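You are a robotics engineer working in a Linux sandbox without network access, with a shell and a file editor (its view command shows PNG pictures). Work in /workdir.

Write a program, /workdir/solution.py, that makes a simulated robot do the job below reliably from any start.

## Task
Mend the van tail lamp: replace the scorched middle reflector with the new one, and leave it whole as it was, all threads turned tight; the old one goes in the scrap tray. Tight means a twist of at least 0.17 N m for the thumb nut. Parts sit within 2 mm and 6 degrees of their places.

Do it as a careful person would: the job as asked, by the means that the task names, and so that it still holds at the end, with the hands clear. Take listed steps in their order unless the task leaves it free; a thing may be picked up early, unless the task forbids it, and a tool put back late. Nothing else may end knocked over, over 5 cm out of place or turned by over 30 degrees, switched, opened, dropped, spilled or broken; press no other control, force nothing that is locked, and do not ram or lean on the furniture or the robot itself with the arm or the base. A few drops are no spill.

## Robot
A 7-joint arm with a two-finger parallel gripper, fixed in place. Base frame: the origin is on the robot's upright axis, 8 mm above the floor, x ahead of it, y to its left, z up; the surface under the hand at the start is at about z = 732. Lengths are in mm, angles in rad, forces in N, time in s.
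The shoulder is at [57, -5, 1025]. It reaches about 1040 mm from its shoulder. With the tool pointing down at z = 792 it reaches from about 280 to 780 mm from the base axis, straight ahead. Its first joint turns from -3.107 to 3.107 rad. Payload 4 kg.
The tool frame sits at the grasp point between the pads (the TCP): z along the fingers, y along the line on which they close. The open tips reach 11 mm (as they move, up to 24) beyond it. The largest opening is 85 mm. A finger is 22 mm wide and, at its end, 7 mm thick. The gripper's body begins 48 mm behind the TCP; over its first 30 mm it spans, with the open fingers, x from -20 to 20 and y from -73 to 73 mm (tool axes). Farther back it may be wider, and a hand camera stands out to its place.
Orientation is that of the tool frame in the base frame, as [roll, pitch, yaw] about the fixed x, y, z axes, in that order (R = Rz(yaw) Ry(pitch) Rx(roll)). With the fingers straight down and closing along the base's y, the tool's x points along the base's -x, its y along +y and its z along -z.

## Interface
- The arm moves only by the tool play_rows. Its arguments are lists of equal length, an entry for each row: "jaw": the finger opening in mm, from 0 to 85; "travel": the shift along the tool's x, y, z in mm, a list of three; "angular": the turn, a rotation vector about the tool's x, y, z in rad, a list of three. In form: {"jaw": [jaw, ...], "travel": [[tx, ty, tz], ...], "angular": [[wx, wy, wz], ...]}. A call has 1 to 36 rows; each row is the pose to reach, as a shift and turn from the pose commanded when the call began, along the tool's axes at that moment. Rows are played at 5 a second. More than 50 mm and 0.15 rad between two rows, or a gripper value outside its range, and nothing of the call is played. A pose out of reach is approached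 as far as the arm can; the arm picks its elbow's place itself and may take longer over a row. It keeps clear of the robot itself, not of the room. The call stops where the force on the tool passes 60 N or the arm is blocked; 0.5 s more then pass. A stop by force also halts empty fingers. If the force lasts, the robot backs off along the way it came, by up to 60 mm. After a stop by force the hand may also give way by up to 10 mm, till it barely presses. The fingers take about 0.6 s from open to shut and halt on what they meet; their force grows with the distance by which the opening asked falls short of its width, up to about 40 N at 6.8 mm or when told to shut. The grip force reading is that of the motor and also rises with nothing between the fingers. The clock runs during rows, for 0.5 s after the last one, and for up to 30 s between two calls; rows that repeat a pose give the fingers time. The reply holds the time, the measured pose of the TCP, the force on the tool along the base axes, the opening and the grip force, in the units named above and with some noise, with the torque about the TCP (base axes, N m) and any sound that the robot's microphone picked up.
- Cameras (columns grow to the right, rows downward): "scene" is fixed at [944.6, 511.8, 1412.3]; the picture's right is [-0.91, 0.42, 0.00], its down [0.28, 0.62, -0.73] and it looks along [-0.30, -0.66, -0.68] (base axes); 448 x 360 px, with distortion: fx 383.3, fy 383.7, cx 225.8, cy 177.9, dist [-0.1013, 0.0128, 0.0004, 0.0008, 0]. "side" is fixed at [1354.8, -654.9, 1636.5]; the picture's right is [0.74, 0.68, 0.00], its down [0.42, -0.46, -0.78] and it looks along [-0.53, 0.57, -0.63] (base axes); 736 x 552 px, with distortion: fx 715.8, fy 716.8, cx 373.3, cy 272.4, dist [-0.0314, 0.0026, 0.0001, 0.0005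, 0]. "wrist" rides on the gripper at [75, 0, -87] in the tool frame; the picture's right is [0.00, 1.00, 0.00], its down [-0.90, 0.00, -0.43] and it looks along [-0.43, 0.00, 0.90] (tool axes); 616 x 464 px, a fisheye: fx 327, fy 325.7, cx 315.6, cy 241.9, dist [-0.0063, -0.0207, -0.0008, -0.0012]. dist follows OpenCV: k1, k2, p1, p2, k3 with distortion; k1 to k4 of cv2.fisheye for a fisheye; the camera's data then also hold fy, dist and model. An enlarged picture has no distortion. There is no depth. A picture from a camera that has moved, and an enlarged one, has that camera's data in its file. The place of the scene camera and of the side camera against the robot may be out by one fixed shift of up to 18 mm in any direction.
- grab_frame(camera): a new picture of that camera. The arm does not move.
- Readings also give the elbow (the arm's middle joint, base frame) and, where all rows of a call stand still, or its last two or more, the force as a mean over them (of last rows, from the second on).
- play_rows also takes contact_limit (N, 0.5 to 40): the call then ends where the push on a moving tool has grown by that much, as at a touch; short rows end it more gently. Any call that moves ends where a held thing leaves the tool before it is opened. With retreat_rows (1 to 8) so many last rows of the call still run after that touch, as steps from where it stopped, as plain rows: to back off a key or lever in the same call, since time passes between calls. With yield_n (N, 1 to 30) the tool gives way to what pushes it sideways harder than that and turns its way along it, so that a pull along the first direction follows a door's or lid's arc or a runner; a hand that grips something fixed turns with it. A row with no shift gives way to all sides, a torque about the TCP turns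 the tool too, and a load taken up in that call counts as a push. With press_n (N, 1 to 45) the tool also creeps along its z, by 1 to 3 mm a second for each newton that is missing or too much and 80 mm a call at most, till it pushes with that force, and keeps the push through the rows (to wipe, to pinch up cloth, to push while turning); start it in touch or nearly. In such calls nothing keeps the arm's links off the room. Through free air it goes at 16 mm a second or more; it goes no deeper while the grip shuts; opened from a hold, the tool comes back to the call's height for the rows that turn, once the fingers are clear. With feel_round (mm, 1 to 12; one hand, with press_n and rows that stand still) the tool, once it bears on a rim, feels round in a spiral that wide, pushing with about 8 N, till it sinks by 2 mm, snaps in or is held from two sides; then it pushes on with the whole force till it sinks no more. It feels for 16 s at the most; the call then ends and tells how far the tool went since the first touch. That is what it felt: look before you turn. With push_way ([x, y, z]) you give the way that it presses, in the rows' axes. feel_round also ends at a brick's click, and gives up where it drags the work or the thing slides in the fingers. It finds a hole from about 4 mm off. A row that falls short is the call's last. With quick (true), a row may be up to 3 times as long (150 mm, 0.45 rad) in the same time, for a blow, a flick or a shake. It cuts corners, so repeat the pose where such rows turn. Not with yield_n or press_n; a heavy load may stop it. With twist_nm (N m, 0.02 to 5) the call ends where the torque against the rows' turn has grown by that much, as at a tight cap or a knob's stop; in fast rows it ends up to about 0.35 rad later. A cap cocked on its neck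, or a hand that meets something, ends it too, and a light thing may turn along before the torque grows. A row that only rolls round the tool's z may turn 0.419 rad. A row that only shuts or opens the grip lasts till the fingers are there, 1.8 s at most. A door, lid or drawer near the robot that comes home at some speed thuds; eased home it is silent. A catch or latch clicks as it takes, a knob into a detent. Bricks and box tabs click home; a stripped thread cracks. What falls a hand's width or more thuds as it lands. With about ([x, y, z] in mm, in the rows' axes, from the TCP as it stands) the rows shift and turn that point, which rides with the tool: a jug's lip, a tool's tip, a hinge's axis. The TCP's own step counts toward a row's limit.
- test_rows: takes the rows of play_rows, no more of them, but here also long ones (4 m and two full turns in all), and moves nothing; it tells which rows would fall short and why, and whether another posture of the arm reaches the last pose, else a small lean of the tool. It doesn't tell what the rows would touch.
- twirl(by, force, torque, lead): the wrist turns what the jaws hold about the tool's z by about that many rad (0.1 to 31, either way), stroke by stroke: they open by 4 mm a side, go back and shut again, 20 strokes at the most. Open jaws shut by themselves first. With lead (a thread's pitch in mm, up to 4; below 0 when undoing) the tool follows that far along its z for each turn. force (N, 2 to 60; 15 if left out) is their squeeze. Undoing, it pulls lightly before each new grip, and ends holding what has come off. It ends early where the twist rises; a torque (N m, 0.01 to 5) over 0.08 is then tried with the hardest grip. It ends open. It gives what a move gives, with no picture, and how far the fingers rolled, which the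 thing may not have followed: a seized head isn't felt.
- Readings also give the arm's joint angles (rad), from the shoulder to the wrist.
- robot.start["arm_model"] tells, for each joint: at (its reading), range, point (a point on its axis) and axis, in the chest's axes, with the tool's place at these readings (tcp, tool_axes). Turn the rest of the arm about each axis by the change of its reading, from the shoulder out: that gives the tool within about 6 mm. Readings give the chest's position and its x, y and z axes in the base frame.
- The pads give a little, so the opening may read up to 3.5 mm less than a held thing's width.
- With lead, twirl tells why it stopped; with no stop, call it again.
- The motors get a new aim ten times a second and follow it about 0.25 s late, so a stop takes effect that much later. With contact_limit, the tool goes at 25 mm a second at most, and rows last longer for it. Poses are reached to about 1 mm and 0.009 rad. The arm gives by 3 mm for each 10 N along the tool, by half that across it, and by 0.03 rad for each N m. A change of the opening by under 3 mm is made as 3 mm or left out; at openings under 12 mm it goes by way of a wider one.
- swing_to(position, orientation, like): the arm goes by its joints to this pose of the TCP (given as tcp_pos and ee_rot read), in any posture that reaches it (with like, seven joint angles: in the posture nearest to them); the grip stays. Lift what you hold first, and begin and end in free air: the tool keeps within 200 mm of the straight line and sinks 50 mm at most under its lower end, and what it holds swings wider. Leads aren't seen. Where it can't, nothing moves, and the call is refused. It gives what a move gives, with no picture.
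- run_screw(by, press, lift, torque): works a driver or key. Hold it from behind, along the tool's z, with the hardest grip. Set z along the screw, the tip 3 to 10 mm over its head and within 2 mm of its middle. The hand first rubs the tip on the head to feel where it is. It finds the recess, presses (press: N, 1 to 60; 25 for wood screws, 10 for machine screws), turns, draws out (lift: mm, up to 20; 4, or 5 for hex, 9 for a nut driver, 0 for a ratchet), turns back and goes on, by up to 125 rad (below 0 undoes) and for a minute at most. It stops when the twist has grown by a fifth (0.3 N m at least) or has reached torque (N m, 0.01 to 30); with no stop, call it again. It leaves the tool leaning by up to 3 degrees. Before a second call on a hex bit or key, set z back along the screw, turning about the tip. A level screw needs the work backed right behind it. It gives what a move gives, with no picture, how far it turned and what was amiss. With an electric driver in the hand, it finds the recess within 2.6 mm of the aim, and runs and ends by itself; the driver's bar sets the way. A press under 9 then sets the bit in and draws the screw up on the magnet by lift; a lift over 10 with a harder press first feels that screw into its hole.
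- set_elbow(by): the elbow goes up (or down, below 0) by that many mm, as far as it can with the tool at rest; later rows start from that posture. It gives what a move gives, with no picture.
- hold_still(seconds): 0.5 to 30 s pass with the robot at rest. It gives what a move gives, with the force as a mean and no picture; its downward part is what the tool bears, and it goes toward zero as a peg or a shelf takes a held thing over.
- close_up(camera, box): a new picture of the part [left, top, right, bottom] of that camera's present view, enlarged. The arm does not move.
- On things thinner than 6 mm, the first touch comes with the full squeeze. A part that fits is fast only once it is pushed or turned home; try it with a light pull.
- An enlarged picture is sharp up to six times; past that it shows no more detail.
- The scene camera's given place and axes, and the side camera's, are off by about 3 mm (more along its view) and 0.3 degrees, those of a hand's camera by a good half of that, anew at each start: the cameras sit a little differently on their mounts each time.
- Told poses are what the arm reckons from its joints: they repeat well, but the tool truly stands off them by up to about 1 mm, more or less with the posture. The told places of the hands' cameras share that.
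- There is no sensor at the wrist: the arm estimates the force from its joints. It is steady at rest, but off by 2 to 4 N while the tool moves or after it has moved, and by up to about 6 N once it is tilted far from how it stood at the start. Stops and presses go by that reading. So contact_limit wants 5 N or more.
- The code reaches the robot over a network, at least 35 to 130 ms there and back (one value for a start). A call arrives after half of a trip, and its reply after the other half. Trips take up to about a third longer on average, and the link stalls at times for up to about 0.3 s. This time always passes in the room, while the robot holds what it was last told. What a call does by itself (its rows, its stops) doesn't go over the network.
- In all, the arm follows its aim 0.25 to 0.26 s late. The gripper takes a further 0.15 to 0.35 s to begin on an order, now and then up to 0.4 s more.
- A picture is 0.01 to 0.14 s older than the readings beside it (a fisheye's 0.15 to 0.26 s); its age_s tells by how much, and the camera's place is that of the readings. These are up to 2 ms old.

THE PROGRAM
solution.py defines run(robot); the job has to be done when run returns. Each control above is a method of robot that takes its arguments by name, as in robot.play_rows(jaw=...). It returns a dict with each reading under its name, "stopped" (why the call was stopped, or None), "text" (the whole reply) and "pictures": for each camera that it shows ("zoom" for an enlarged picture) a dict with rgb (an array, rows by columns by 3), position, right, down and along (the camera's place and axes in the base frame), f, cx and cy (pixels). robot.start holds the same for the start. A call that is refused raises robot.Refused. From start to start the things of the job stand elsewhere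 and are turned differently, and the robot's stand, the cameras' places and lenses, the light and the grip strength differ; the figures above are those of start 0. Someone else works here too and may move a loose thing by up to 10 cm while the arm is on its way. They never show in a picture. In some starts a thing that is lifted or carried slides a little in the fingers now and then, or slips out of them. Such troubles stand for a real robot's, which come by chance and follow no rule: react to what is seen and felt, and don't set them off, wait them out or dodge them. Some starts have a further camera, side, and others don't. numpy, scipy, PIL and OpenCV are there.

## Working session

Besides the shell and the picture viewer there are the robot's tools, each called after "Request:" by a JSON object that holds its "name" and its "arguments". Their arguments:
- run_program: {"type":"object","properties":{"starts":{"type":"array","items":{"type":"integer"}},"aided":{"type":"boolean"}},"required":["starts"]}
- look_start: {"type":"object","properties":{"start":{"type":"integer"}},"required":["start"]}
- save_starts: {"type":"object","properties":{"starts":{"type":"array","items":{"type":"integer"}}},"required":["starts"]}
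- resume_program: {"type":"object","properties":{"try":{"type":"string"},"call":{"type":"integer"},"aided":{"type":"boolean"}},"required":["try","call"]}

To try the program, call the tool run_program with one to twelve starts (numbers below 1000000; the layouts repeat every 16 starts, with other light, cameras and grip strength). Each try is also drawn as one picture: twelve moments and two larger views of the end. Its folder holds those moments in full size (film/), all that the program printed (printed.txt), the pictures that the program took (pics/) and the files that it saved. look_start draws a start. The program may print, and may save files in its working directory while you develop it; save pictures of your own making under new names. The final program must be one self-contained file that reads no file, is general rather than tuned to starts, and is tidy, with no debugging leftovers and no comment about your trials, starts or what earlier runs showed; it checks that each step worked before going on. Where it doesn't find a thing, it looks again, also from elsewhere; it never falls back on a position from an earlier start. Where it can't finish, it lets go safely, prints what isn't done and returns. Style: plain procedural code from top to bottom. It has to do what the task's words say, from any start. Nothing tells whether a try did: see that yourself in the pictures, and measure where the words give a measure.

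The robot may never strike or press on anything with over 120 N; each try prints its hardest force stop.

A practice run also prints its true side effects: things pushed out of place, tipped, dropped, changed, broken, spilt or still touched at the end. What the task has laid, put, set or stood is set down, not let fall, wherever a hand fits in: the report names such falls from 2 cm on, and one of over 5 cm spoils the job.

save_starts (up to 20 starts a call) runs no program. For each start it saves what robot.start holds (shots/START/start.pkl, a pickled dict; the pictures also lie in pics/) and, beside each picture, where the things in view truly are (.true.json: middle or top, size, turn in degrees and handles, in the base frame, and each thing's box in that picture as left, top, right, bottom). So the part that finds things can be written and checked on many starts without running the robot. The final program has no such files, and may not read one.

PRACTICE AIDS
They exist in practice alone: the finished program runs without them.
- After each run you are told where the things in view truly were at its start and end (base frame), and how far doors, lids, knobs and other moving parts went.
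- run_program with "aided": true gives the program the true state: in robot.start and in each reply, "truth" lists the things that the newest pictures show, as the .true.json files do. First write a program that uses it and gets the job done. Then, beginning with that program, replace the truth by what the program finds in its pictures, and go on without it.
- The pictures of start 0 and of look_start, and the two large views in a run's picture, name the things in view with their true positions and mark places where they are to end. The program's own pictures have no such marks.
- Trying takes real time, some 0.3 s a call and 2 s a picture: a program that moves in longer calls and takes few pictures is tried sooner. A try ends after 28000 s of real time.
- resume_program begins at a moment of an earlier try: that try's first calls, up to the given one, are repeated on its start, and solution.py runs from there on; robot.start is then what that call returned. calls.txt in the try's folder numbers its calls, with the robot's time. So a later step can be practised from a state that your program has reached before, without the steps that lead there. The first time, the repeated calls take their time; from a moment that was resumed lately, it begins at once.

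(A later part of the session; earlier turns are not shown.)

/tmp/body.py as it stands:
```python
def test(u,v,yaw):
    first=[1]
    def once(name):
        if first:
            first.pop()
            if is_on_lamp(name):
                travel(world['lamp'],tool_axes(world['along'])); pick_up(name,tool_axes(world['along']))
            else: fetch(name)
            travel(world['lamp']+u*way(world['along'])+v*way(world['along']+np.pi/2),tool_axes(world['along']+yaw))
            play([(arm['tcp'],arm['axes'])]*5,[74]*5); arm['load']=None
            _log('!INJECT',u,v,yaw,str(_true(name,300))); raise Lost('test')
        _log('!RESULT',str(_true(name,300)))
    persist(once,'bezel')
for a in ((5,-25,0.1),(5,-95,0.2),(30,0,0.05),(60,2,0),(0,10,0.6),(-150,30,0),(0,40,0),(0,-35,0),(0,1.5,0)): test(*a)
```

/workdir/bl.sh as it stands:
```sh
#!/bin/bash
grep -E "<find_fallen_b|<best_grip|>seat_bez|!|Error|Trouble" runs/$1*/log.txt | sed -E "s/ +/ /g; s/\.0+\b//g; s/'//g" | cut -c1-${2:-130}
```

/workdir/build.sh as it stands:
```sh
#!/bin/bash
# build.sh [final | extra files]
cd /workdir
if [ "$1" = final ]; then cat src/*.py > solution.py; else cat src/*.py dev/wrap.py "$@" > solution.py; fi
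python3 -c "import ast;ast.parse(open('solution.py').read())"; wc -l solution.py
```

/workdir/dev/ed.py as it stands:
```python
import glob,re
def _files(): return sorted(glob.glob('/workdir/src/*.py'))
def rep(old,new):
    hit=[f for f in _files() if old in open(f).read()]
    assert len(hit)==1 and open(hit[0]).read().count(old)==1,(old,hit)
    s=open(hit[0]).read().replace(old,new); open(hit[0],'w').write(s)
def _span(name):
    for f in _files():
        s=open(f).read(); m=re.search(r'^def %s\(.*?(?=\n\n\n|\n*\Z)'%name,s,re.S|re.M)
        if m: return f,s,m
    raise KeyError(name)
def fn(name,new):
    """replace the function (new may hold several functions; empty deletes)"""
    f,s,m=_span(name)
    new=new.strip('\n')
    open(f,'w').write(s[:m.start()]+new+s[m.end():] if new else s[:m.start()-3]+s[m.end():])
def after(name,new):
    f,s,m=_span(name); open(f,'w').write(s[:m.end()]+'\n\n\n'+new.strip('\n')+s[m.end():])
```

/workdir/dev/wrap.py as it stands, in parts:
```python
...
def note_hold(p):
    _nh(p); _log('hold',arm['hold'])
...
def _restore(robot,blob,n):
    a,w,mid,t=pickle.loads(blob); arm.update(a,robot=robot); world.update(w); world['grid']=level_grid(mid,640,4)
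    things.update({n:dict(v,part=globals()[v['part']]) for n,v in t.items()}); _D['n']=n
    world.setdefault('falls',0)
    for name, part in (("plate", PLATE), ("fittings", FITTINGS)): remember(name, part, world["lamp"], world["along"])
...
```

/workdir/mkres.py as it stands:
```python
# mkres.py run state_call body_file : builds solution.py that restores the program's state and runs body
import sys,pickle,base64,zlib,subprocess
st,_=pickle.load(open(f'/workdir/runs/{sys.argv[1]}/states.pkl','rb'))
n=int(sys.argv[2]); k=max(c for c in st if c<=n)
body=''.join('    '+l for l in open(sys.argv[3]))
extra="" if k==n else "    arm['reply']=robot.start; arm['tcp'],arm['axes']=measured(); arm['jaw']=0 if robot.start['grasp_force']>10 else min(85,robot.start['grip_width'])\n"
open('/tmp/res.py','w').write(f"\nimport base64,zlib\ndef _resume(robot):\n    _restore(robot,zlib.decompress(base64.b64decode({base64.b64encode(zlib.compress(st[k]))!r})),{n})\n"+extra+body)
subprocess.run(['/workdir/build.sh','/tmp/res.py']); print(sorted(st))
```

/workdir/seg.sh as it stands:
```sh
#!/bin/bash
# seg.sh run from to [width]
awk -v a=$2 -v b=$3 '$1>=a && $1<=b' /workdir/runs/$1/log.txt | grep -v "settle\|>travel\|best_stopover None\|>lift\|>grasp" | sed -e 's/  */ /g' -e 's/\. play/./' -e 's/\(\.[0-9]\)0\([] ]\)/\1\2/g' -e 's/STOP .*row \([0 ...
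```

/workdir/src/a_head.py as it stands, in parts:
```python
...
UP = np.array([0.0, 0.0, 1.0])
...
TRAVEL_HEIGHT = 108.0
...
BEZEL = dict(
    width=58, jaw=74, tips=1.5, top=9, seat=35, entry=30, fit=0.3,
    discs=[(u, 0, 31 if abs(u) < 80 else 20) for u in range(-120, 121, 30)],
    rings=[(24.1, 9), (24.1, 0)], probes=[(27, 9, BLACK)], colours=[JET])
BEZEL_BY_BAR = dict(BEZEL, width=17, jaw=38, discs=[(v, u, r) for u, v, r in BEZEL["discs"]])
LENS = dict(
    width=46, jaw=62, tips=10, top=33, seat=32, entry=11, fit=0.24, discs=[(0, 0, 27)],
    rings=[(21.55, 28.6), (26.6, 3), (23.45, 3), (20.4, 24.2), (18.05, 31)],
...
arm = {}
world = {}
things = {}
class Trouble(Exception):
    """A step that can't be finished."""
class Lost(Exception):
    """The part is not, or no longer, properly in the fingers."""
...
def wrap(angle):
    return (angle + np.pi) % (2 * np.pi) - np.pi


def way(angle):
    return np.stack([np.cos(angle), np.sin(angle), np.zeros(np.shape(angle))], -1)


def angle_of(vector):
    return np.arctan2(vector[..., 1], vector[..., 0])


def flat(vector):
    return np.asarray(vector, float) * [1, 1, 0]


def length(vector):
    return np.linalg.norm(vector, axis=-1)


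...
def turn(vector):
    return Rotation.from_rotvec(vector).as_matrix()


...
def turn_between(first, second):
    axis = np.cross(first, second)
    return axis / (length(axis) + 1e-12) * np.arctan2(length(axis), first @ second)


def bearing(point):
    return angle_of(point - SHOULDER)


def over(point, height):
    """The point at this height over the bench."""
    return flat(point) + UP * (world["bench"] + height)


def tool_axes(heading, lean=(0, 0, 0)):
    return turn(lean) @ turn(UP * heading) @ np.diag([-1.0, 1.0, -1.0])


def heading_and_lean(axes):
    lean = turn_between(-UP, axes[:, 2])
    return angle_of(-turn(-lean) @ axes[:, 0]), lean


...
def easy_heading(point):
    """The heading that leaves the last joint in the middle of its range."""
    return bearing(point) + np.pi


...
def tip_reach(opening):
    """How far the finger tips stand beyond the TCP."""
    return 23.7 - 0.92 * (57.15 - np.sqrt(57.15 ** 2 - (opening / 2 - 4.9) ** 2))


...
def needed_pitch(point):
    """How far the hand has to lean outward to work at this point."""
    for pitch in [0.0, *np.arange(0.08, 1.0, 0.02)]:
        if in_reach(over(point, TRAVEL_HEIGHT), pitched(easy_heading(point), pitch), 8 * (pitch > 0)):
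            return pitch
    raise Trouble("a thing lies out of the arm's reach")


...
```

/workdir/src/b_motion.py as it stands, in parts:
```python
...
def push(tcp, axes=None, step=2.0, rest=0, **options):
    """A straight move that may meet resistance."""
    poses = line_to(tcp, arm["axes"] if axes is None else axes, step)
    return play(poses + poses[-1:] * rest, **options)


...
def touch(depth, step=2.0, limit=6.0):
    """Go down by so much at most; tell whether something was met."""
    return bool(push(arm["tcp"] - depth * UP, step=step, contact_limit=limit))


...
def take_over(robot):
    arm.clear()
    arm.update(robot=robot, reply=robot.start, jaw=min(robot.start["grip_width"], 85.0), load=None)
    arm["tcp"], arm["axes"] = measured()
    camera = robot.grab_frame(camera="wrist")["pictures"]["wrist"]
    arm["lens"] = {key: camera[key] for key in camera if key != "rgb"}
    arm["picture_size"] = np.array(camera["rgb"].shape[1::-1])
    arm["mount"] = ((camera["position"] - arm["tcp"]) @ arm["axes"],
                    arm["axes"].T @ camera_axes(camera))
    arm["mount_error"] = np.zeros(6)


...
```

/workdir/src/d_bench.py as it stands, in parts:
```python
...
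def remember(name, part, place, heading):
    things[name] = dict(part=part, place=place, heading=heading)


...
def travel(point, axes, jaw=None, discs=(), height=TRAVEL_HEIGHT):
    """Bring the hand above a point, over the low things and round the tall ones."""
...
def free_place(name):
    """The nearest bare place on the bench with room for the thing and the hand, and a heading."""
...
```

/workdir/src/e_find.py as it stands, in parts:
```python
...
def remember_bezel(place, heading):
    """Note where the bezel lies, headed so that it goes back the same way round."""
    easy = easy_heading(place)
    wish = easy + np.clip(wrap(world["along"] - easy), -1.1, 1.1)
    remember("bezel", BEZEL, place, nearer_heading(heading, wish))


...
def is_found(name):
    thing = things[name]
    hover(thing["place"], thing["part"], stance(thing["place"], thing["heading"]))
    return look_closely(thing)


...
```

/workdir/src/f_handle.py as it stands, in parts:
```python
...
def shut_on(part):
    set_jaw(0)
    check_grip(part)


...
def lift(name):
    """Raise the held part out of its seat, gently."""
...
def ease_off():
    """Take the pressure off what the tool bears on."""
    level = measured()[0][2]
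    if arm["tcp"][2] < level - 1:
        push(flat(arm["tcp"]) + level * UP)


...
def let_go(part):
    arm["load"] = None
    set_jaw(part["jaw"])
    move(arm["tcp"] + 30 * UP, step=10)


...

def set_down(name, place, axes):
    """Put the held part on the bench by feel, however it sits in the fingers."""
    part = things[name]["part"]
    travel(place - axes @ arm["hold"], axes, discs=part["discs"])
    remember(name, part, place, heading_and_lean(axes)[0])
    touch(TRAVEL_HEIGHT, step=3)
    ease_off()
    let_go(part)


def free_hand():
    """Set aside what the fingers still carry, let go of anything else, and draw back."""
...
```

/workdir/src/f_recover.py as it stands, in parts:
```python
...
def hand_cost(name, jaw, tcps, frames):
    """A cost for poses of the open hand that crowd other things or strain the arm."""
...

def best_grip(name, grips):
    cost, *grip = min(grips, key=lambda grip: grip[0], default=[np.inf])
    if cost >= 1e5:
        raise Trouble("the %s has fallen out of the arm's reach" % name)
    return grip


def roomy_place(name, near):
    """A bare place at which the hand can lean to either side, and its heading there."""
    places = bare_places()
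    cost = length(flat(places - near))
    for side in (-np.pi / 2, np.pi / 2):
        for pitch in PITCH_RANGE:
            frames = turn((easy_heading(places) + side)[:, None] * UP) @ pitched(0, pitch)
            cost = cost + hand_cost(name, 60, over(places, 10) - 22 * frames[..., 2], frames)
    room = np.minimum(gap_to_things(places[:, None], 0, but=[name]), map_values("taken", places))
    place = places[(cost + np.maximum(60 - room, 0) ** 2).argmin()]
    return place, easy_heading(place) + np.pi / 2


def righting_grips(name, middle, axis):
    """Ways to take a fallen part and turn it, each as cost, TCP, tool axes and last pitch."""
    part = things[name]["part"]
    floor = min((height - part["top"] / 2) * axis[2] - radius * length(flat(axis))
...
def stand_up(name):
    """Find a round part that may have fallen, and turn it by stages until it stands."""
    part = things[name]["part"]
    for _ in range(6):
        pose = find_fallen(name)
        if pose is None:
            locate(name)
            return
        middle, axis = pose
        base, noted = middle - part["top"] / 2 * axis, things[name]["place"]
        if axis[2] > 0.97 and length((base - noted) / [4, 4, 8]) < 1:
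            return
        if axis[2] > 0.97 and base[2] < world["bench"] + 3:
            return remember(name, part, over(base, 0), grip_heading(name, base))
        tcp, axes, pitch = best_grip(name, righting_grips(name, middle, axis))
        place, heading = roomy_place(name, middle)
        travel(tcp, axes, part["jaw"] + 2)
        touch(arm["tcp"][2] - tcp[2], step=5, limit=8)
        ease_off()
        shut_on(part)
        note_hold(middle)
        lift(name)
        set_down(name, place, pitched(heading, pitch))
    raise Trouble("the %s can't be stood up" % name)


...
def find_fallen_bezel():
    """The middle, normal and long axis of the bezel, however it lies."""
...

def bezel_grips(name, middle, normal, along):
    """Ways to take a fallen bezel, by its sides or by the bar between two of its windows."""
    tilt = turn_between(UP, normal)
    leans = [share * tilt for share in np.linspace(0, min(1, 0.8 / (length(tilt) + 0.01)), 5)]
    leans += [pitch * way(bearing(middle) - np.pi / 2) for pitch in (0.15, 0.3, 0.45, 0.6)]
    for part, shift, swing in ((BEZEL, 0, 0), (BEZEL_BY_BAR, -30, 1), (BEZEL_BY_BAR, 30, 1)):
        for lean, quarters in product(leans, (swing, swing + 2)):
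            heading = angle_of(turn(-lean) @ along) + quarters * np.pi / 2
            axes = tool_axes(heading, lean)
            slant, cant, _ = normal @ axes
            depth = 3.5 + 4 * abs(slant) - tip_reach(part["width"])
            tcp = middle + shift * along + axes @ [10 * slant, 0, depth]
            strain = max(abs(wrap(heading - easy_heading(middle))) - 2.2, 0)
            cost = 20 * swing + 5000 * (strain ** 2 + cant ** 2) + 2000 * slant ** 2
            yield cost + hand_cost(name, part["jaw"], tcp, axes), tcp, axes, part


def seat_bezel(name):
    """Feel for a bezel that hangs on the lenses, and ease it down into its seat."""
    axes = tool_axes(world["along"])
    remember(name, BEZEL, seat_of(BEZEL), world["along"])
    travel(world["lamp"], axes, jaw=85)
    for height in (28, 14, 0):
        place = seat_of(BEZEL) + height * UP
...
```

Request:
{"name": "resume_program", "arguments": {"try": "033_start3000", "call": 353, "aided": true}}

```text
start 3000: the program ran to its end; ended at 1847 s after 686 calls; force stops 0; side effects: none; picture: runs/040_start3000/film.png
truly, at the start (base frame, mm): reflector middle [882.0, 20.0, 754.0], turned 68.0 degrees; amber bulb hood middle [714.0, -11.0, 790.0], turned 91.0 degrees; lamp lens middle [715.0, -71.0, 792.0], turned 91.0 degrees; lamp lens middle [714.0, -11.0, 792.0], turned 91.0 degrees; lamp lens middle [714.0, 49.0, 792.0], turned 91.0 degrees; lamp bezel middle [714.0, -11.0, 784.0], turned 91.0 degrees; thumb nut middle [716.0, -133.0, 795.0], turned 91.0 degrees; thumb nut middle [713.0, 111.0, 795.0], turned 91.0 degrees; scorched middle reflector middle [714.0, -11.0, 776.0], turned 91.0 degrees; lamp scrap top [668.0, -282.0, 748.0], turned 91.0 degrees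; leaflet middle [394.0, -16.0, 877.0], turned 77.0 degrees; bulb holder middle [651.0, 238.0, 752.0], turned 91.0 degrees
truly, at the end (base frame, mm): reflector middle [715.0, -11.0, 776.0], turned -35.0 degrees; amber bulb hood middle [714.0, -11.0, 790.0], turned 91.0 degrees; lamp lens middle [715.0, -72.0, 792.0], turned 92.0 degrees; lamp lens middle [547.0, -144.0, 760.0], turned 74.0 degrees; lamp lens middle [715.0, 49.0, 792.0], turned 113.0 degrees; lamp bezel middle [547.0, -195.0, 774.0], turned 86.0 degrees; thumb nut middle [608.0, -133.0, 751.0], turned 8.0 degrees; thumb nut middle [601.0, 105.0, 751.0], turned -9.0 degrees; scorched middle reflector middle [660.0, -278.0, 758.0], turned -176.0 degrees; lamp scrap top [669.0, -282.0, 748.0], turned 91.0 degrees; bulb holder middle [651.0, 238.0, 752.0], turned 91.0 degrees; leaflet middle [394.0, -16.0, 877.0], turned 77.0 degrees
The bezel has to be taken again: test.
The bezel has to be taken again: it slipped out of the fingers.
The bezel has to be taken again: test.
The bezel has to be taken again: test.
The bezel has to be taken again: test.
The bezel has to be taken again: test.
The bezel has to be taken again: test.
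The bezel has to be taken again: test.
The bezel has to be taken again: test.
The bezel has to be taken again: it is not in sight.
The bezel has to be taken again: it is not in sight.
The bezel has to be taken again: it is not in sight.
The bezel has to be taken again: it is not in sight.
The bezel has to be taken again: it is not in sight.
The bezel has to be taken again: it is not in sight.
'_resume') or _run)(_Proxy(robot))
         ~~~~~~~~~~~~~~~~~~~~~~~~~~~~~~~~~~^^^^^^^^^^^^^^^
  File "solution.py", line 1883, in _resume
    for a in ((5,-25,0.1),(5,-95,0.2),(30,0,0.05),(60,2,0),(0,10,0.6),(-150,30,0),(0,40,0),(0,-35,0),(0,1.5,0)): test(*a)
                                                                                                                 ~~~~^^^^
  File "solution.py", line 1882, in test
    persist(once,'bezel')
    ~~~~~~~^^^^^^^^^^^^^^
  File "solution.py", line 1817, in g
    try: r=fn(*a,**k)
           ~~^^^^^^^^
  File "solution.py", line 1492, in persist
    raise Trouble("the %s can't be handled" % name)
<run_path>.Trouble: the bezel can't be handled
```

```bash
cd /workdir && ./bl.sh 040
```

```text
 364 677 !INJECT 5 -25 0.10 [((791 9 14.2), 17)]
 380 703 <find_fallen_bezel [(792.3 8.9 13.3) (0.3 -0 1) (0 1 -0)]
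 380 703 <best_grip [(792.5 -21.3 32.2) h3.096/0.150 BEZEL_BY_BAR]
 397 740 !RESULT [((549 318 5.2), 0)]
 407 755 !travel Lost(it slipped out of the fingers)
 424 782 <find_fallen_bezel [(657 143 15.8) (0 -0.1 1) (0.5 0.8 0.1)]
 424 782 <best_grip [(673 166.5 38) h2.585/0.093 BEZEL_BY_BAR]
 442 820 !RESULT [((545 302 5.2), 0)]
 453 837 !INJECT 30 0 0.05 [((714 19 71.2), 0)]
 469 864 <find_fallen_bezel [(715.2 17.7 71.1) (0 0 1) (-0.1 1 -0)]
 469 864 <best_grip [(715.5 17.7 86.4) h-1.515/0.018 BEZEL]
 485 902 !RESULT [((555 -177 5.2), 0)]
 495 918 !INJECT 60 2 0 [((646 43 14.2), 18)]
 511 946 <find_fallen_bezel [(647.1 41.9 13.5) (-0.3 0.1 1) (0.2 1 0)]
 511 946 <best_grip [(636.4 12.7 32.2) h2.933/0.150 BEZEL_BY_BAR]
 528 983 !RESULT [((554 -179 5.2), 0)]
 538 998 !INJECT 0 10 0.60 [((704 -11 70.2), 5)]
 554 1026 <find_fallen_bezel [(705.4 -11.2 70) (-0.1 -0 1) (-0.6 0.8 -0.1)]
 554 1026 <best_grip [(703.3 -11.4 85) h2.179/0.150 BEZEL]
 568 1058 !RESULT [((555 -195 5.2), 0)]
 578 1072 !INJECT -150 30 0 [((668 -163 27.2), 9)]
 594 1101 <find_fallen_bezel [(668.2 -163.4 27.5) (-0.1 0.1 1) (-0.3 0.9 -0.2)]
 594 1101 <best_grip [(658.5 -132 42.5) h-2.860/0.166 BEZEL_BY_BAR]
 611 1138 !RESULT [((531 -291 5.2), 0)]
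 621 1153 !INJECT 0 40 0 [((636 -11 9.2), 6)]
 637 1182 <find_fallen_bezel [(637.2 -12 8) (-0.1 -0 1) (-0 1 -0)]
 637 1182 <best_grip [(635.1 -42.1 27.9) h-3.125/0.130 BEZEL_BY_BAR]
 654 1220 !RESULT [((555 -179 5.2), 0)]
 664 1235 !INJECT 0 -35 0 [((785 -14 14.2), 18)]
 680 1263 <find_fallen_bezel [(786.7 -15.3 12.9) (0.3 0 0.9) (-0 1 -0)]
 680 1263 <best_grip [(788.9 -45.2 31.7) h-3.125/0.150 BEZEL_BY_BAR]
 697 1299 !RESULT [((555 -179 5.2), 0)]
 707 1314 !INJECT 0 1.50 0 [((712 -11 59.2), 23)]
 723 1342 <find_fallen_bezel [(712.3 -12.1 59.5) (-0.3 -0 0.9) (-0 1 0)]
 723 1342 <best_grip [(707.5 -12.4 74) h1.589/0.320 BEZEL]
 761 1403 !search_part Lost(it is not in sight)
 761 1403 !locate Lost(it is not in sight)
 761 1403 !settle_bezel Lost(it is not in sight)
 776 1426 <find_fallen_bezel [(554.3 -176.9 31.5) (0.1 -0.2 1) (0 1 0.2)]
 776 1426 <best_grip [(555.2 -180.1 46.4) h1.574/0.218 BEZEL]
 815 1485 !search_part Lost(it is not in sight)
 815 1485 !locate Lost(it is not in sight)
 815 1485 !settle_bezel Lost(it is not in sight)
 830 1508 <find_fallen_bezel [(547.6 -195.3 29.8) (0 -0.2 1) (0 1 0.2)]
 830 1508 <best_grip [(547.8 -198.2 44.8) h-1.577/0.193 BEZEL]
 871 1578 !search_part Lost(it is not in sight)
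 871 1578 !locate Lost(it is not in sight)
 871 1578 !settle_bezel Lost(it is not in sight)
 886 1602 <find_fallen_bezel [(547.4 -192.4 30.3) (0 -0.2 1) (0 1 0.2)]
 886 1602 <best_grip [(547.5 -195.3 45.4) h-1.593/0.193 BEZEL]
 926 1668 !search_part Lost(it is not in sight)
 926 1668 !locate Lost(it is not in sight)
 926 1668 !settle_bezel Lost(it is not in sight)
 941 1691 <find_fallen_bezel [(548 -192.9 30.1) (-0 -0.2 1) (0 1 0.2)]
 941 1691 <best_grip [(548 -195.9 45.1) h-1.610/0.195 BEZEL]
 983 1760 !search_part Lost(it is not in sight)
 983 1760 !locate Lost(it is not in sight)
 983 1760 !settle_bezel Lost(it is not in sight)
 998 1784 <find_fallen_bezel [(547.5 -195.5 29.7) (-0 -0.2 1) (0.1 1 0.2)]
 998 1784 <best_grip [(547.4 -198.4 44.8) h1.518/0.190 BEZEL]
1039 1847 !search_part Lost(it is not in sight)
1039 1847 !locate Lost(it is not in sight)
1039 1847 !settle_bezel Lost(it is not in sight)
1039 1847 !persist Trouble("the bezel cant be handled")
 raise Trouble("the %s cant be handled" % name)
<run_path>.Trouble: the bezel cant be handled
```

```bash
cd /workdir && ./seg.sh 040_start3000 706 736 120 | grep -v "lamp lens (71[345].0 \(-7[0-2]\|49\|50\).0 48"
```

```text
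 706 1312 . 8 (712.4 -11.2 107.3) e (-0.2 0.1 -0.7) h1.585/0.002 F [2.2 0.3 -2.0] Mz 0.1 w 57.8 g 47.0 j7 -1.27 el493 
 706 1312 TRUTH lamp bezel (713.0 -11.0 93.2) yaw 91.0 tilt 0
 707 1314 . 5 (712.8 -10.4 108.0) e (0.2 0.9 0.2) h1.585/0.004 F [2.67 0.65 -1.64] Mz 0.07 w 74.5 g 0.1 j7 -1.27 el493 
 707 1314 TRUTH lamp bezel (712.0 -11.0 59.2) yaw 92.0 tilt 23
 707 1314 !INJECT 0 1.5 0 [('(712.0 -11.0 59.2)', 23)]
 707 1314 >free_hand
 708 1315 . 2 (712.4 -11.7 128.1) e (-0.2 -0.4 0.3) h1.585/0.006 F [3.3 1.0 -3.3] Mz 0.05 w 74.5 g 0.0 j7 -1.28 el501 
 708 1315 >find_fallen_bezel
 709 1318 . 6 (680.1 -10.8 309.1) e (0.2 -0.1 -0.9) h1.585/0.004 F [2.9 0.3 -0.6] Mz 0.03 w 74.5 g 0.1 j7 -1.36 el557 
 710 1322 . 15 (615.7 237.1 309.0) e (-0.2 0.2 -1.0) h-2.737/0.005 F [2.3 -0.2 -2.5] Mz 0.0 w 85.1 g 0.2 j7 0.1 el583 
 712 1324 . 10 (372.1 343.1 339.8) e (-0.2 -0.4 -0.2) h-2.308/0.003 F [2.3 0.2 -1.3] Mz 0.14 w 85.1 g 0.0 j7 0.07 el674 
 714 1329 . 16 (663.9 -10.5 309.9) e (-0.3 -0.1 -0.1) h3.128/0.003 F [1.4 0.9 0.2] Mz -0.07 w 85.1 g 0.1 j7 0.14 el581 
 716 1333 . 16 (359.8 -353.6 340.3) e (-0.5 0.4 0.3) h2.273/0.002 F [1.7 1.6 -1.1] Mz 0.04 w 85.1 g 0.0 j7 0.26 el664 
 718 1337 . 10 (607.3 -255.6 310.4) e (-0.1 0.2 0.4) h2.704/0.002 F [0.7 0.1 -1.3] Mz -0.13 w 85.1 g 0.0 j7 0.17 el576 
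 720 1339 . 6 (714.7 -215.2 240.3) e (-0.2 -0.2 0.3) h2.827/0.552 F [-0.2 -0.8 -0.4] Mz 0.14 w 85.1 g 0.0 j7 0.4 el618 
 722 1342 . 14 (721.9 193.0 240.2) e (0.0 0.7 0.2) h-2.859/0.546 F [0.7 0.4 -0.4] Mz -0.01 w 85.1 g 0.1 j7 0.3 el622 
 723 1342 <find_fallen_bezel [(712.3 -12.1 59.5) (-0.3 -0.0 0.9) (-0.0 1.0 0.0)]
 723 1342 >best_grip bezel <generator object bezel_grips at 0x7fca9c1f4f70>
 723 1342 <best_grip [(707.5 -12.4 74.0) h1.589/0.320 BEZEL]
 724 1348 . 4 (655.2 172.3 309.1) e (-0.1 -0.8 -0.9) h-2.859/0.005 F [2.5 -1.0 -0.8] Mz 0.01 w 85.1 g 0.0 j7 0.07 el568 
 725 1351 . 13 (679.6 -14.2 310.4) e (-0.3 -1.1 0.4) h1.587/0.004 F [1.2 1.4 -2.4] Mz 0.03 w 85.1 g 0.0 j7 -1.39 el562 
 726 1353 . 7 (692.8 -13.2 117.4) e (-0.5 0.2 0.7) h1.591/0.316 F [2.6 0.4 -0.4] Mz 0.1 w 74.5 g 0.0 j7 -1.13 el586 
 727 1354 . 1 conta=8 (693.0 -13.2 116.6) e (-0.2 0.1 -0.1) h1.589/0.315 F [2.8 0.3 -1.0] Mz 0.14 w 74.5 g 0.0 j7 -1.13 
 728 1357 . 12 conta=8 (707.2 -12.4 73.9) e (-0.3 -0.0 -0.1) h1.589/0.315 F [1.4 -0.1 0.4] Mz 0.15 w 74.5 g 0.1 j7 -1.1 
 729 1359 . 1 (707.3 -12.8 73.5) e (-0.2 -0.4 -0.5) h1.591/0.320 F [1.48 -0.08 0.16] Mz 0.15 w 58.1 g 46.6 j7 -1.1 el560
 730 1362 . 11 conta=9 (707.7 -12.5 115.9) e (0.2 -0.1 -0.1) h1.591/0.320 F [1.7 -1.1 -2.4] Mz 0.12 w 58.1 g 46.6 j7 -1.
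 730 1362 TRUTH lamp lens (716.0 -11.0 87.2) yaw 90.0 tilt 13
 730 1362 TRUTH lamp bezel (713.0 -11.0 101.2) yaw 91.0 tilt 23
 730 1362 >set_down bezel (554.1 -179.3 0.0) h1.589/0.000
 731 1364 . 8 (553.8 -179.7 108.3) e (-0.3 -0.4 0.3) h1.592/0.000 F [2.3 1.3 -1.0] Mz -0.02 w 58.1 g 46.4 j7 -0.9 el593 
 731 1364 TRUTH lamp lens (715.0 -72.0 49.2) yaw 92.0 tilt 0
 731 1364 TRUTH lamp lens (546.0 -146.0 17.2) yaw 73.0 tilt 0
 731 1364 TRUTH lamp lens (715.0 49.0 49.2) yaw 113.0 tilt 0
 731 1364 TRUTH lamp bezel (554.0 -179.0 92.2) yaw 91.0 tilt 5
 732 1368 . 36 conta=6.0 (554.1 -179.5 55.3) e (0.0 -0.1 55.2) h1.594/0.003 F [2.5 0.7 -0.6] Mz 0.02 w 58.1 g 46.7 j7 -0
 732 1368 TRUTH lamp bezel (555.0 -178.0 39.2) yaw 91.0 tilt 4
 733 1370 . 1 (554.2 -179.6 55.5) e (0.1 -0.2 0.2) h1.594/0.002 F [2.56 0.59 -0.11] Mz 0.01 w 74.9 g 0.0 j7 -0.87 el569 
 733 1370 TRUTH lamp bezel (554.0 -177.0 33.2) yaw 90.0 tilt 12
 734 1371 . 3 (553.9 -179.6 85.8) e (-0.2 -0.2 0.5) h1.592/0.000 F [1.7 0.3 -3.0] Mz -0.04 w 74.9 g 0.0 j7 -0.89 el583 
 734 1371 >locate bezel
 735 1372 . 3 (554.3 -178.9 108.5) e (0.2 0.4 0.5) h1.594/0.002 F [2.31 0.54 -0.95] Mz -0.07 w 74.9 g 0.0 j7 -0.9 el593 
 736 1372 =match_rings [(553.9 -237.3 0.0) 0.17] err lamp bezel [ -0.1 -60.3]
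```

```bash
cd /workdir && python3 - <<'E'
exec(open('/workdir/dev/ed.py').read())
fn('settle_bezel','''
def grasp_fallen(part, middle, tcp, axes):
    """Feel down to a fallen part, the last stretch along the fingers, and shut them on it."""
    start = tcp - 45 * axes[:, 2]
    travel(start, axes, part["jaw"], height=max(start[2] - world["bench"], TRAVEL_HEIGHT))
    touch(arm["tcp"][2] - start[2], step=5, limit=8)
    push(tcp, step=4, contact_limit=8)
    ease_off()
    shut_on(part)
    arm["hold"] = (middle - tcp) @ axes


def settle_bezel(name):
    """Find the bezel after a fall, and see to it that it lies flat, in its seat or on the bench."""
    middle, normal, along = find_fallen_bezel()
    height = middle[2] - world["bench"]
    on_lenses = length(flat(middle - world["lamp"])) < 7 and abs(along @ way(world["along"])) > 0.99
    if on_lenses and height < 50:
        return seat_bezel(name)
    remember_bezel(over(middle, 0), angle_of(along))
    tcp, axes, part = best_grip(name, bezel_grips(name, middle, normal, along))
    if part is BEZEL and height < 8 and not needed_pitch(middle) and is_found(name):
        return None
    place, heading = free_place(name)
    swing = heading - things[name]["heading"]
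    remember(name, part, over(middle, 0), heading_and_lean(axes)[0])
    grasp_fallen(part, middle, tcp, axes)
    if on_lenses:
        level = turn(turn_between(normal, UP))
        skew = wrap(2 * (world["along"] - angle_of(level @ along))) / 2
        axes = turn(skew * UP) @ level @ axes
        push(over(world["lamp"], height) - axes @ arm["hold"], axes, step=1, contact_limit=15)
        touch(height - BEZEL["seat"])
        ease_off()
        let_go(part)
        return seat_bezel(name)
    lift(name)
    set_down(name, place, tool_axes(things[name]["heading"] + swing))
    remember(name, BEZEL, place, heading)
    if not is_found(name):
        raise Lost("it doesn't lie flat")
    return None
''')
E
sed -i 's/^for a in .*/for a in ((0,1.5,0),(0,-1.5,0),(0,0.5,0),(2,0,0.01),(0,-2.2,0),(0,2.2,0.02),(4,0,0.05),(0,-3.5,0)): test(*a)/' /tmp/body.py; python3 mkres.py 033_start3000 353 /tmp/body.py
```

```text
1899 solution.py
[36, 83, 129, 147, 165, 183, 219, 240, 288, 318, 336, 353]
```

Request:
{"name": "resume_program", "arguments": {"try": "033_start3000", "call": 353, "aided": true}}

```text
start 3000: the program ran to its end; ended at 1013 s after 199 calls; force stops 0; side effects: van bezel is still touched; picture: runs/041_start3000/film.png
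truly, at the start (base frame, mm): reflector middle [882.0, 20.0, 754.0], turned 68.0 degrees; amber bulb hood middle [714.0, -11.0, 790.0], turned 91.0 degrees; lamp lens middle [715.0, -71.0, 792.0], turned 91.0 degrees; lamp lens middle [714.0, -11.0, 792.0], turned 91.0 degrees; lamp lens middle [714.0, 49.0, 792.0], turned 91.0 degrees; lamp bezel middle [714.0, -11.0, 784.0], turned 91.0 degrees; thumb nut middle [716.0, -133.0, 795.0], turned 91.0 degrees; thumb nut middle [713.0, 111.0, 795.0], turned 91.0 degrees; scorched middle reflector middle [714.0, -11.0, 776.0], turned 91.0 degrees; lamp scrap top [668.0, -282.0, 748.0], turned 91.0 degrees; leaflet middle [394.0, -16.0, 877.0], turned 77.0 degrees; bulb holder middle [651.0, 238.0, 752.0], turned 91.0 degrees
truly, at the end (base frame, mm): reflector middle [714.0, -11.0, 776.0], turned -30.0 degrees; amber bulb hood middle [714.0, -11.0, 790.0], turned 93.0 degrees; lamp lens middle [715.0, -71.0, 792.0], turned 91.0 degrees; lamp lens middle [714.0, -11.0, 792.0], turned 90.0 degrees; lamp lens middle [714.0, 49.0, 792.0], turned 93.0 degrees; lamp bezel middle [723.0, -11.0, 801.0], turned 91.0 degrees; thumb nut middle [619.0, -131.0, 751.0], turned -7.0 degrees; thumb nut middle [620.0, 101.0, 751.0], turned -6.0 degrees; scorched middle reflector middle [660.0, -277.0, 758.0], turned -173.0 degrees; lamp scrap top [668.0, -282.0, 748.0], turned 91.0 degrees; scrap tray middle [668.0, -282.0, 759.0], turned 91.0 degrees; bulb holder middle [651.0, 238.0, 752.0], turned 91.0 degrees; leaflet middle [394.0, -16.0, 877.0], turned 77.0 degrees
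The bezel has to be taken again: test.
The bezel has to be taken again: test.
The bezel has to be taken again: the fingers are 0 mm apart.
The bezel has to be taken again: the fingers are 0 mm apart.
The bezel has to be taken again: the fingers are 0 mm apart.
The bezel has to be taken again: the fingers are 0 mm apart.
The bezel has to be taken again: the fingers are 0 mm apart.
The bezel has to be taken again: the fingers are 0 mm apart.
y: (globals().get('_resume') or _run)(_Proxy(robot))
         ~~~~~~~~~~~~~~~~~~~~~~~~~~~~~~~~~~^^^^^^^^^^^^^^^
  File "solution.py", line 1899, in _resume
    for a in ((0,1.5,0),(0,-1.5,0),(0,0.5,0),(2,0,0.01),(0,-2.2,0),(0,2.2,0.02),(4,0,0.05),(0,-3.5,0)): test(*a)
                                                                                                        ~~~~^^^^
  File "solution.py", line 1898, in test
    persist(once,'bezel')
    ~~~~~~~^^^^^^^^^^^^^^
  File "solution.py", line 1833, in g
    try: r=fn(*a,**k)
           ~~^^^^^^^^
  File "solution.py", line 1508, in persist
    raise Trouble("the %s can't be handled" % name)
<run_path>.Trouble: the bezel can't be handled
```

```bash
cd /workdir && ./bl.sh 041 100 | head -70
```

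```text
 364 677 !INJECT 0 1.50 0 [((712 -11 59.2), 25)]
 380 703 <find_fallen_bezel [(712.9 -11.8 59.6) (-0.3 -0 0.9) (-0 1 0)]
 380 703 <best_grip [(707.8 -11.9 74) h1.581/0.341 BEZEL]
 390 727 >seat_bezel bezel
 402 746 !RESULT [((715 -11 41.2), 0)]
 411 760 !INJECT 0 -1.50 0 [((724 -11 59.2), 44)]
 428 788 <find_fallen_bezel [(725.6 -10.9 58.3) (0.6 0 0.8) (-0 1 -0)]
 428 788 <best_grip [(732.8 -40.7 76.2) h-3.110/0 BEZEL_BY_BAR]
 434 803 !settle_bezel Lost(the fingers are 0 mm apart)
 452 830 <find_fallen_bezel [(724.3 -10.1 57.5) (0.6 0 0.8) (-0 1 -0)]
 452 830 <best_grip [(730.7 -40.1 75.3) h-3.133/0 BEZEL_BY_BAR]
 458 845 !settle_bezel Lost(the fingers are 0 mm apart)
 475 872 <find_fallen_bezel [(724.5 -12 58.4) (0.6 0 0.8) (-0 1 -0)]
 475 872 <best_grip [(731.3 -41.9 76.1) h-3.124/0 BEZEL_BY_BAR]
 481 886 !settle_bezel Lost(the fingers are 0 mm apart)
 499 914 <find_fallen_bezel [(724.2 -11.9 58.5) (0.6 0 0.8) (-0 1 -0)]
 499 914 <best_grip [(730.6 -41.8 76.5) h-3.130/0 BEZEL_BY_BAR]
 505 929 !settle_bezel Lost(the fingers are 0 mm apart)
 522 955 <find_fallen_bezel [(724.4 -11.9 58.1) (0.6 0 0.8) (-0 1 -0)]
 522 955 <best_grip [(730.9 -41.8 75.9) h-3.128/0 BEZEL_BY_BAR]
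 528 970 !settle_bezel Lost(the fingers are 0 mm apart)
 546 998 <find_fallen_bezel [(724.3 -11.8 58.8) (0.6 0 0.8) (-0 1 -0)]
 546 998 <best_grip [(730.8 -41.7 76.6) h-3.130/0 BEZEL_BY_BAR]
 552 1012 !settle_bezel Lost(the fingers are 0 mm apart)
 552 1012 !persist Trouble("the bezel cant be handled")
 raise Trouble("the %s cant be handled" % name)
<run_path>.Trouble: the bezel cant be handled
```

```bash
cd /workdir && python3 - <<'E'
exec(open('/workdir/dev/ed.py').read())
rep('''LENS = dict(
''','''BEZEL_BY_RIM = dict(BEZEL, width=7, jaw=24)
LENS = dict(
''')
fn('bezel_grips','''
def bezel_grips(name, middle, normal, along):
    """Ways to take a fallen bezel: by its sides, by a bar between two windows, by its upper rim."""
    tilt = turn_between(UP, normal)
    leans = [share * tilt for share in np.linspace(0, min(1, 0.8 / (length(tilt) + 0.01)), 5)]
    leans += [pitch * way(bearing(middle) - np.pi / 2) for pitch in (0.15, 0.3, 0.45, 0.6)]
    uphill = np.cross(normal, along) * np.sign(np.cross(normal, along)[2])
    for lean, quarters in product(leans, range(4)):
        heading = angle_of(turn(-lean) @ along) + quarters * np.pi / 2
        strain = 5000 * max(abs(wrap(heading - easy_heading(middle))) - 2.2, 0) ** 2
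        axes = tool_axes(heading, lean)
        slant, cant, _ = normal @ axes
        misfit = 2000 * slant ** 2 + 5000 * cant ** 2
        tips = middle + axes @ [10 * slant, 0, 3.5 + 4 * abs(slant)]
        if quarters % 2:
            grips = [(misfit + 20, tips + shift * along, BEZEL_BY_BAR) for shift in (-30, 30)]
        else:
            rim = middle + 26 * uphill + 10 * axes[:, 2]
            grips = [(misfit, tips, BEZEL), (400 + 200 * length(lean), rim, BEZEL_BY_RIM)]
        for cost, tips, part in grips:
            tcp = tips - tip_reach(part["width"]) * axes[:, 2]
            yield cost + strain + hand_cost(name, part["jaw"], tcp, axes), tcp, axes, part
''')
fn('grasp_fallen','')
fn('best_grip','''
def best_grip(name, grips):
    """The cheapest of these grips, if possible not one that has just failed."""
    def price(grip):
        return grip[0] + 1500 * sum(length(grip[1] - tcp) < 8 for tcp in arm["failed_grips"])

    cost, *grip = min(grips, key=price, default=[np.inf])
    if cost >= 1e5:
        raise Trouble("the %s has fallen out of the arm's reach" % name)
    return grip


def grasp_fallen(part, middle, tcp, axes):
    """Feel down to a fallen part, the last stretch along the fingers, and shut them on it."""
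    arm["failed_grips"].append(tcp)
    start = tcp - 25 * axes[:, 2]
    travel(start, axes, part["jaw"] + 2, height=max(start[2] - world["bench"] + 15, TRAVEL_HEIGHT))
    touch(arm["tcp"][2] - start[2], step=5, limit=8)
    push(tcp, step=4, contact_limit=8)
    ease_off()
    shut_on(part)
    arm.update(hold=(middle - tcp) @ axes, failed_grips=[])
''')
rep('''        travel(tcp, axes, part["jaw"] + 2)
        touch(arm["tcp"][2] - tcp[2], step=5, limit=8)
        ease_off()
        shut_on(part)
        note_hold(middle)
''','''        grasp_fallen(part, middle, tcp, axes)
''')
rep('''    arm.update(robot=robot, reply=robot.start, jaw=min(robot.start["grip_width"], 85.0), load=None)
''','''    arm.update(robot=robot, reply=robot.start, jaw=85, load=None, failed_grips=[])
''')
fn('set_down','''
def set_down(name, place, axes):
    """Put the held part on the bench by feel, however it sits in the fingers."""
    part = things[name]["part"]
    height = TRAVEL_HEIGHT + 45 * (part is BEZEL_BY_RIM)
    travel(place - axes @ arm["hold"], axes, discs=part["discs"], height=height)
    remember(name, part, place, heading_and_lean(axes)[0])
    touch(height, step=3)
    ease_off()
    let_go(part)
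''')
E
sed -i "s/world.setdefault('falls',0)/world.setdefault('falls',0); arm.setdefault('failed_grips',[])/" dev/wrap.py
sed -i 's/^for a in .*/for a in ((0,-1.5,0),(0,0.5,0),(2,0,0.01),(0,-2.2,0),(0,4,0.02),(4,0,0.05),(0,-12,0),(0,18,0)): test(*a)/' /tmp/body.py; python3 mkres.py 033_start3000 353 /tmp/body.py
```

```text
1908 solution.py
[36, 83, 129, 147, 165, 183, 219, 240, 288, 318, 336, 353]
```

Request:
{"name": "resume_program", "arguments": {"try": "033_start3000", "call": 353, "aided": true}}

```text
start 3000: the program ran to its end; ended at 1104 s after 252 calls; force stops 0; side effects: none; picture: runs/042_start3000/film.png
truly, at the start (base frame, mm): reflector middle [882.0, 20.0, 754.0], turned 68.0 degrees; amber bulb hood middle [714.0, -11.0, 790.0], turned 91.0 degrees; lamp lens middle [715.0, -71.0, 792.0], turned 91.0 degrees; lamp lens middle [714.0, -11.0, 792.0], turned 91.0 degrees; lamp lens middle [714.0, 49.0, 792.0], turned 91.0 degrees; lamp bezel middle [714.0, -11.0, 784.0], turned 91.0 degrees; thumb nut middle [716.0, -133.0, 795.0], turned 91.0 degrees; thumb nut middle [713.0, 111.0, 795.0], turned 91.0 degrees; scorched middle reflector middle [714.0, -11.0, 776.0], turned 91.0 degrees; lamp scrap top [668.0, -282.0, 748.0], turned 91.0 degrees; leaflet middle [394.0, -16.0, 877.0], turned 77.0 degrees; bulb holder middle [651.0, 238.0, 752.0], turned 91.0 degrees
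truly, at the end (base frame, mm): reflector middle [714.0, -11.0, 776.0], turned -38.0 degrees; amber bulb hood middle [714.0, -11.0, 790.0], turned 86.0 degrees; lamp lens middle [715.0, -71.0, 792.0], turned 91.0 degrees; lamp lens middle [713.0, -11.0, 792.0], turned 90.0 degrees; lamp lens middle [714.0, 49.0, 792.0], turned 91.0 degrees; lamp bezel middle [714.0, -11.0, 784.0], turned 91.0 degrees; thumb nut middle [619.0, -131.0, 751.0], turned -7.0 degrees; thumb nut middle [620.0, 101.0, 751.0], turned -6.0 degrees; scorched middle reflector middle [660.0, -277.0, 758.0], turned -173.0 degrees; lamp scrap top [668.0, -282.0, 748.0], turned 91.0 degrees; bulb holder middle [651.0, 238.0, 752.0], turned 91.0 degrees; scrap tray middle [668.0, -282.0, 759.0], turned 91.0 degrees; leaflet middle [394.0, -16.0, 877.0], turned 77.0 degrees
The bezel has to be taken again: it slipped out of the fingers.
The bezel has to be taken again: test.
The bezel has to be taken again: test.
The bezel has to be taken again: test.
The bezel has to be taken again: test.
The bezel has to be taken again: the fingers are 47 mm apart.
The bezel has to be taken again: the fingers are 0 mm apart.
The bezel has to be taken again: the fingers are 0 mm apart.
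in g
    try: r=fn(*a,**k)
           ~~^^^^^^^^
  File "solution.py", line 1512, in persist
    (settle_bezel if name == "bezel" else stand_up)(name)
    ~~~~~~~~~~~~~~~~~~~~~~~~~~~~~~~~~~~~~~~~~~~~~~~^^^^^^
  File "solution.py", line 1842, in g
    try: r=fn(*a,**k)
           ~~^^^^^^^^
  File "solution.py", line 1496, in settle_bezel
    let_go(part)
    ~~~~~~^^^^^^
  File "solution.py", line 1111, in let_go
    move(arm["tcp"] + 30 * UP, step=10)
    ~~~~^^^^^^^^^^^^^^^^^^^^^^^^^^^^^^^
  File "solution.py", line 389, in move
    raise Trouble("the arm didn't get where it was sent: %s" % (stopped or "out of reach"))
<run_path>.Trouble: the arm didn't get where it was sent: out of reach
```

```bash
cd /workdir && ./bl.sh 042 100 | grep -v find_fallen | head -70
```

```text
 362 672 !travel Lost(it slipped out of the fingers)
 379 701 <best_grip [(548.4 -176.9 20.1) h-1.615/0 BEZEL]
 385 712 !RESULT [((548 -177 5.2), 0)]
 395 727 !INJECT 0 0.50 0 [((714 -10 41.2), 0)]
 411 753 >seat_bezel bezel
 424 779 !RESULT [((715 -10 41.2), 0)]
 433 793 !INJECT 2 0 0.01 [((715 -11 41.2), 0)]
 449 821 >seat_bezel bezel
 462 847 !RESULT [((714 -11 41.2), 0)]
 471 860 !INJECT 0 -2.20 0 [((713 -11 41.2), 0)]
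 487 888 >seat_bezel bezel
 500 914 !RESULT [((715 -11 41.2), 0)]
 509 927 !INJECT 0 4 0.02 [((713 -11 58.2), 22)]
 525 953 <best_grip [(711 -11.8 73.6) h1.579/0.190 BEZEL]
 531 969 !settle_bezel Lost(the fingers are 47 mm apart)
 548 999 <best_grip [(704.9 18.2 78.1) h-3.129/0.371 BEZEL_BY_BAR]
 554 1013 !settle_bezel Lost(the fingers are 0 mm apart)
 571 1040 <best_grip [(705.7 -41.6 78.4) h-3.131/0.364 BEZEL_BY_BAR]
 577 1054 !settle_bezel Lost(the fingers are 0 mm apart)
 594 1080 <best_grip [(737.1 -11.4 82.4) h1.581/0 dict]
 605 1104 !settle_bezel Trouble("the arm didnt get where it was sent: out of reach")
 605 1104 !persist Trouble("the arm didnt get where it was sent: out of reach")
 raise Trouble("the arm didnt get where it was sent: %s" % (stopped or "out of reach"))
<run_path>.Trouble: the arm didnt get where it was sent: out of reach
```

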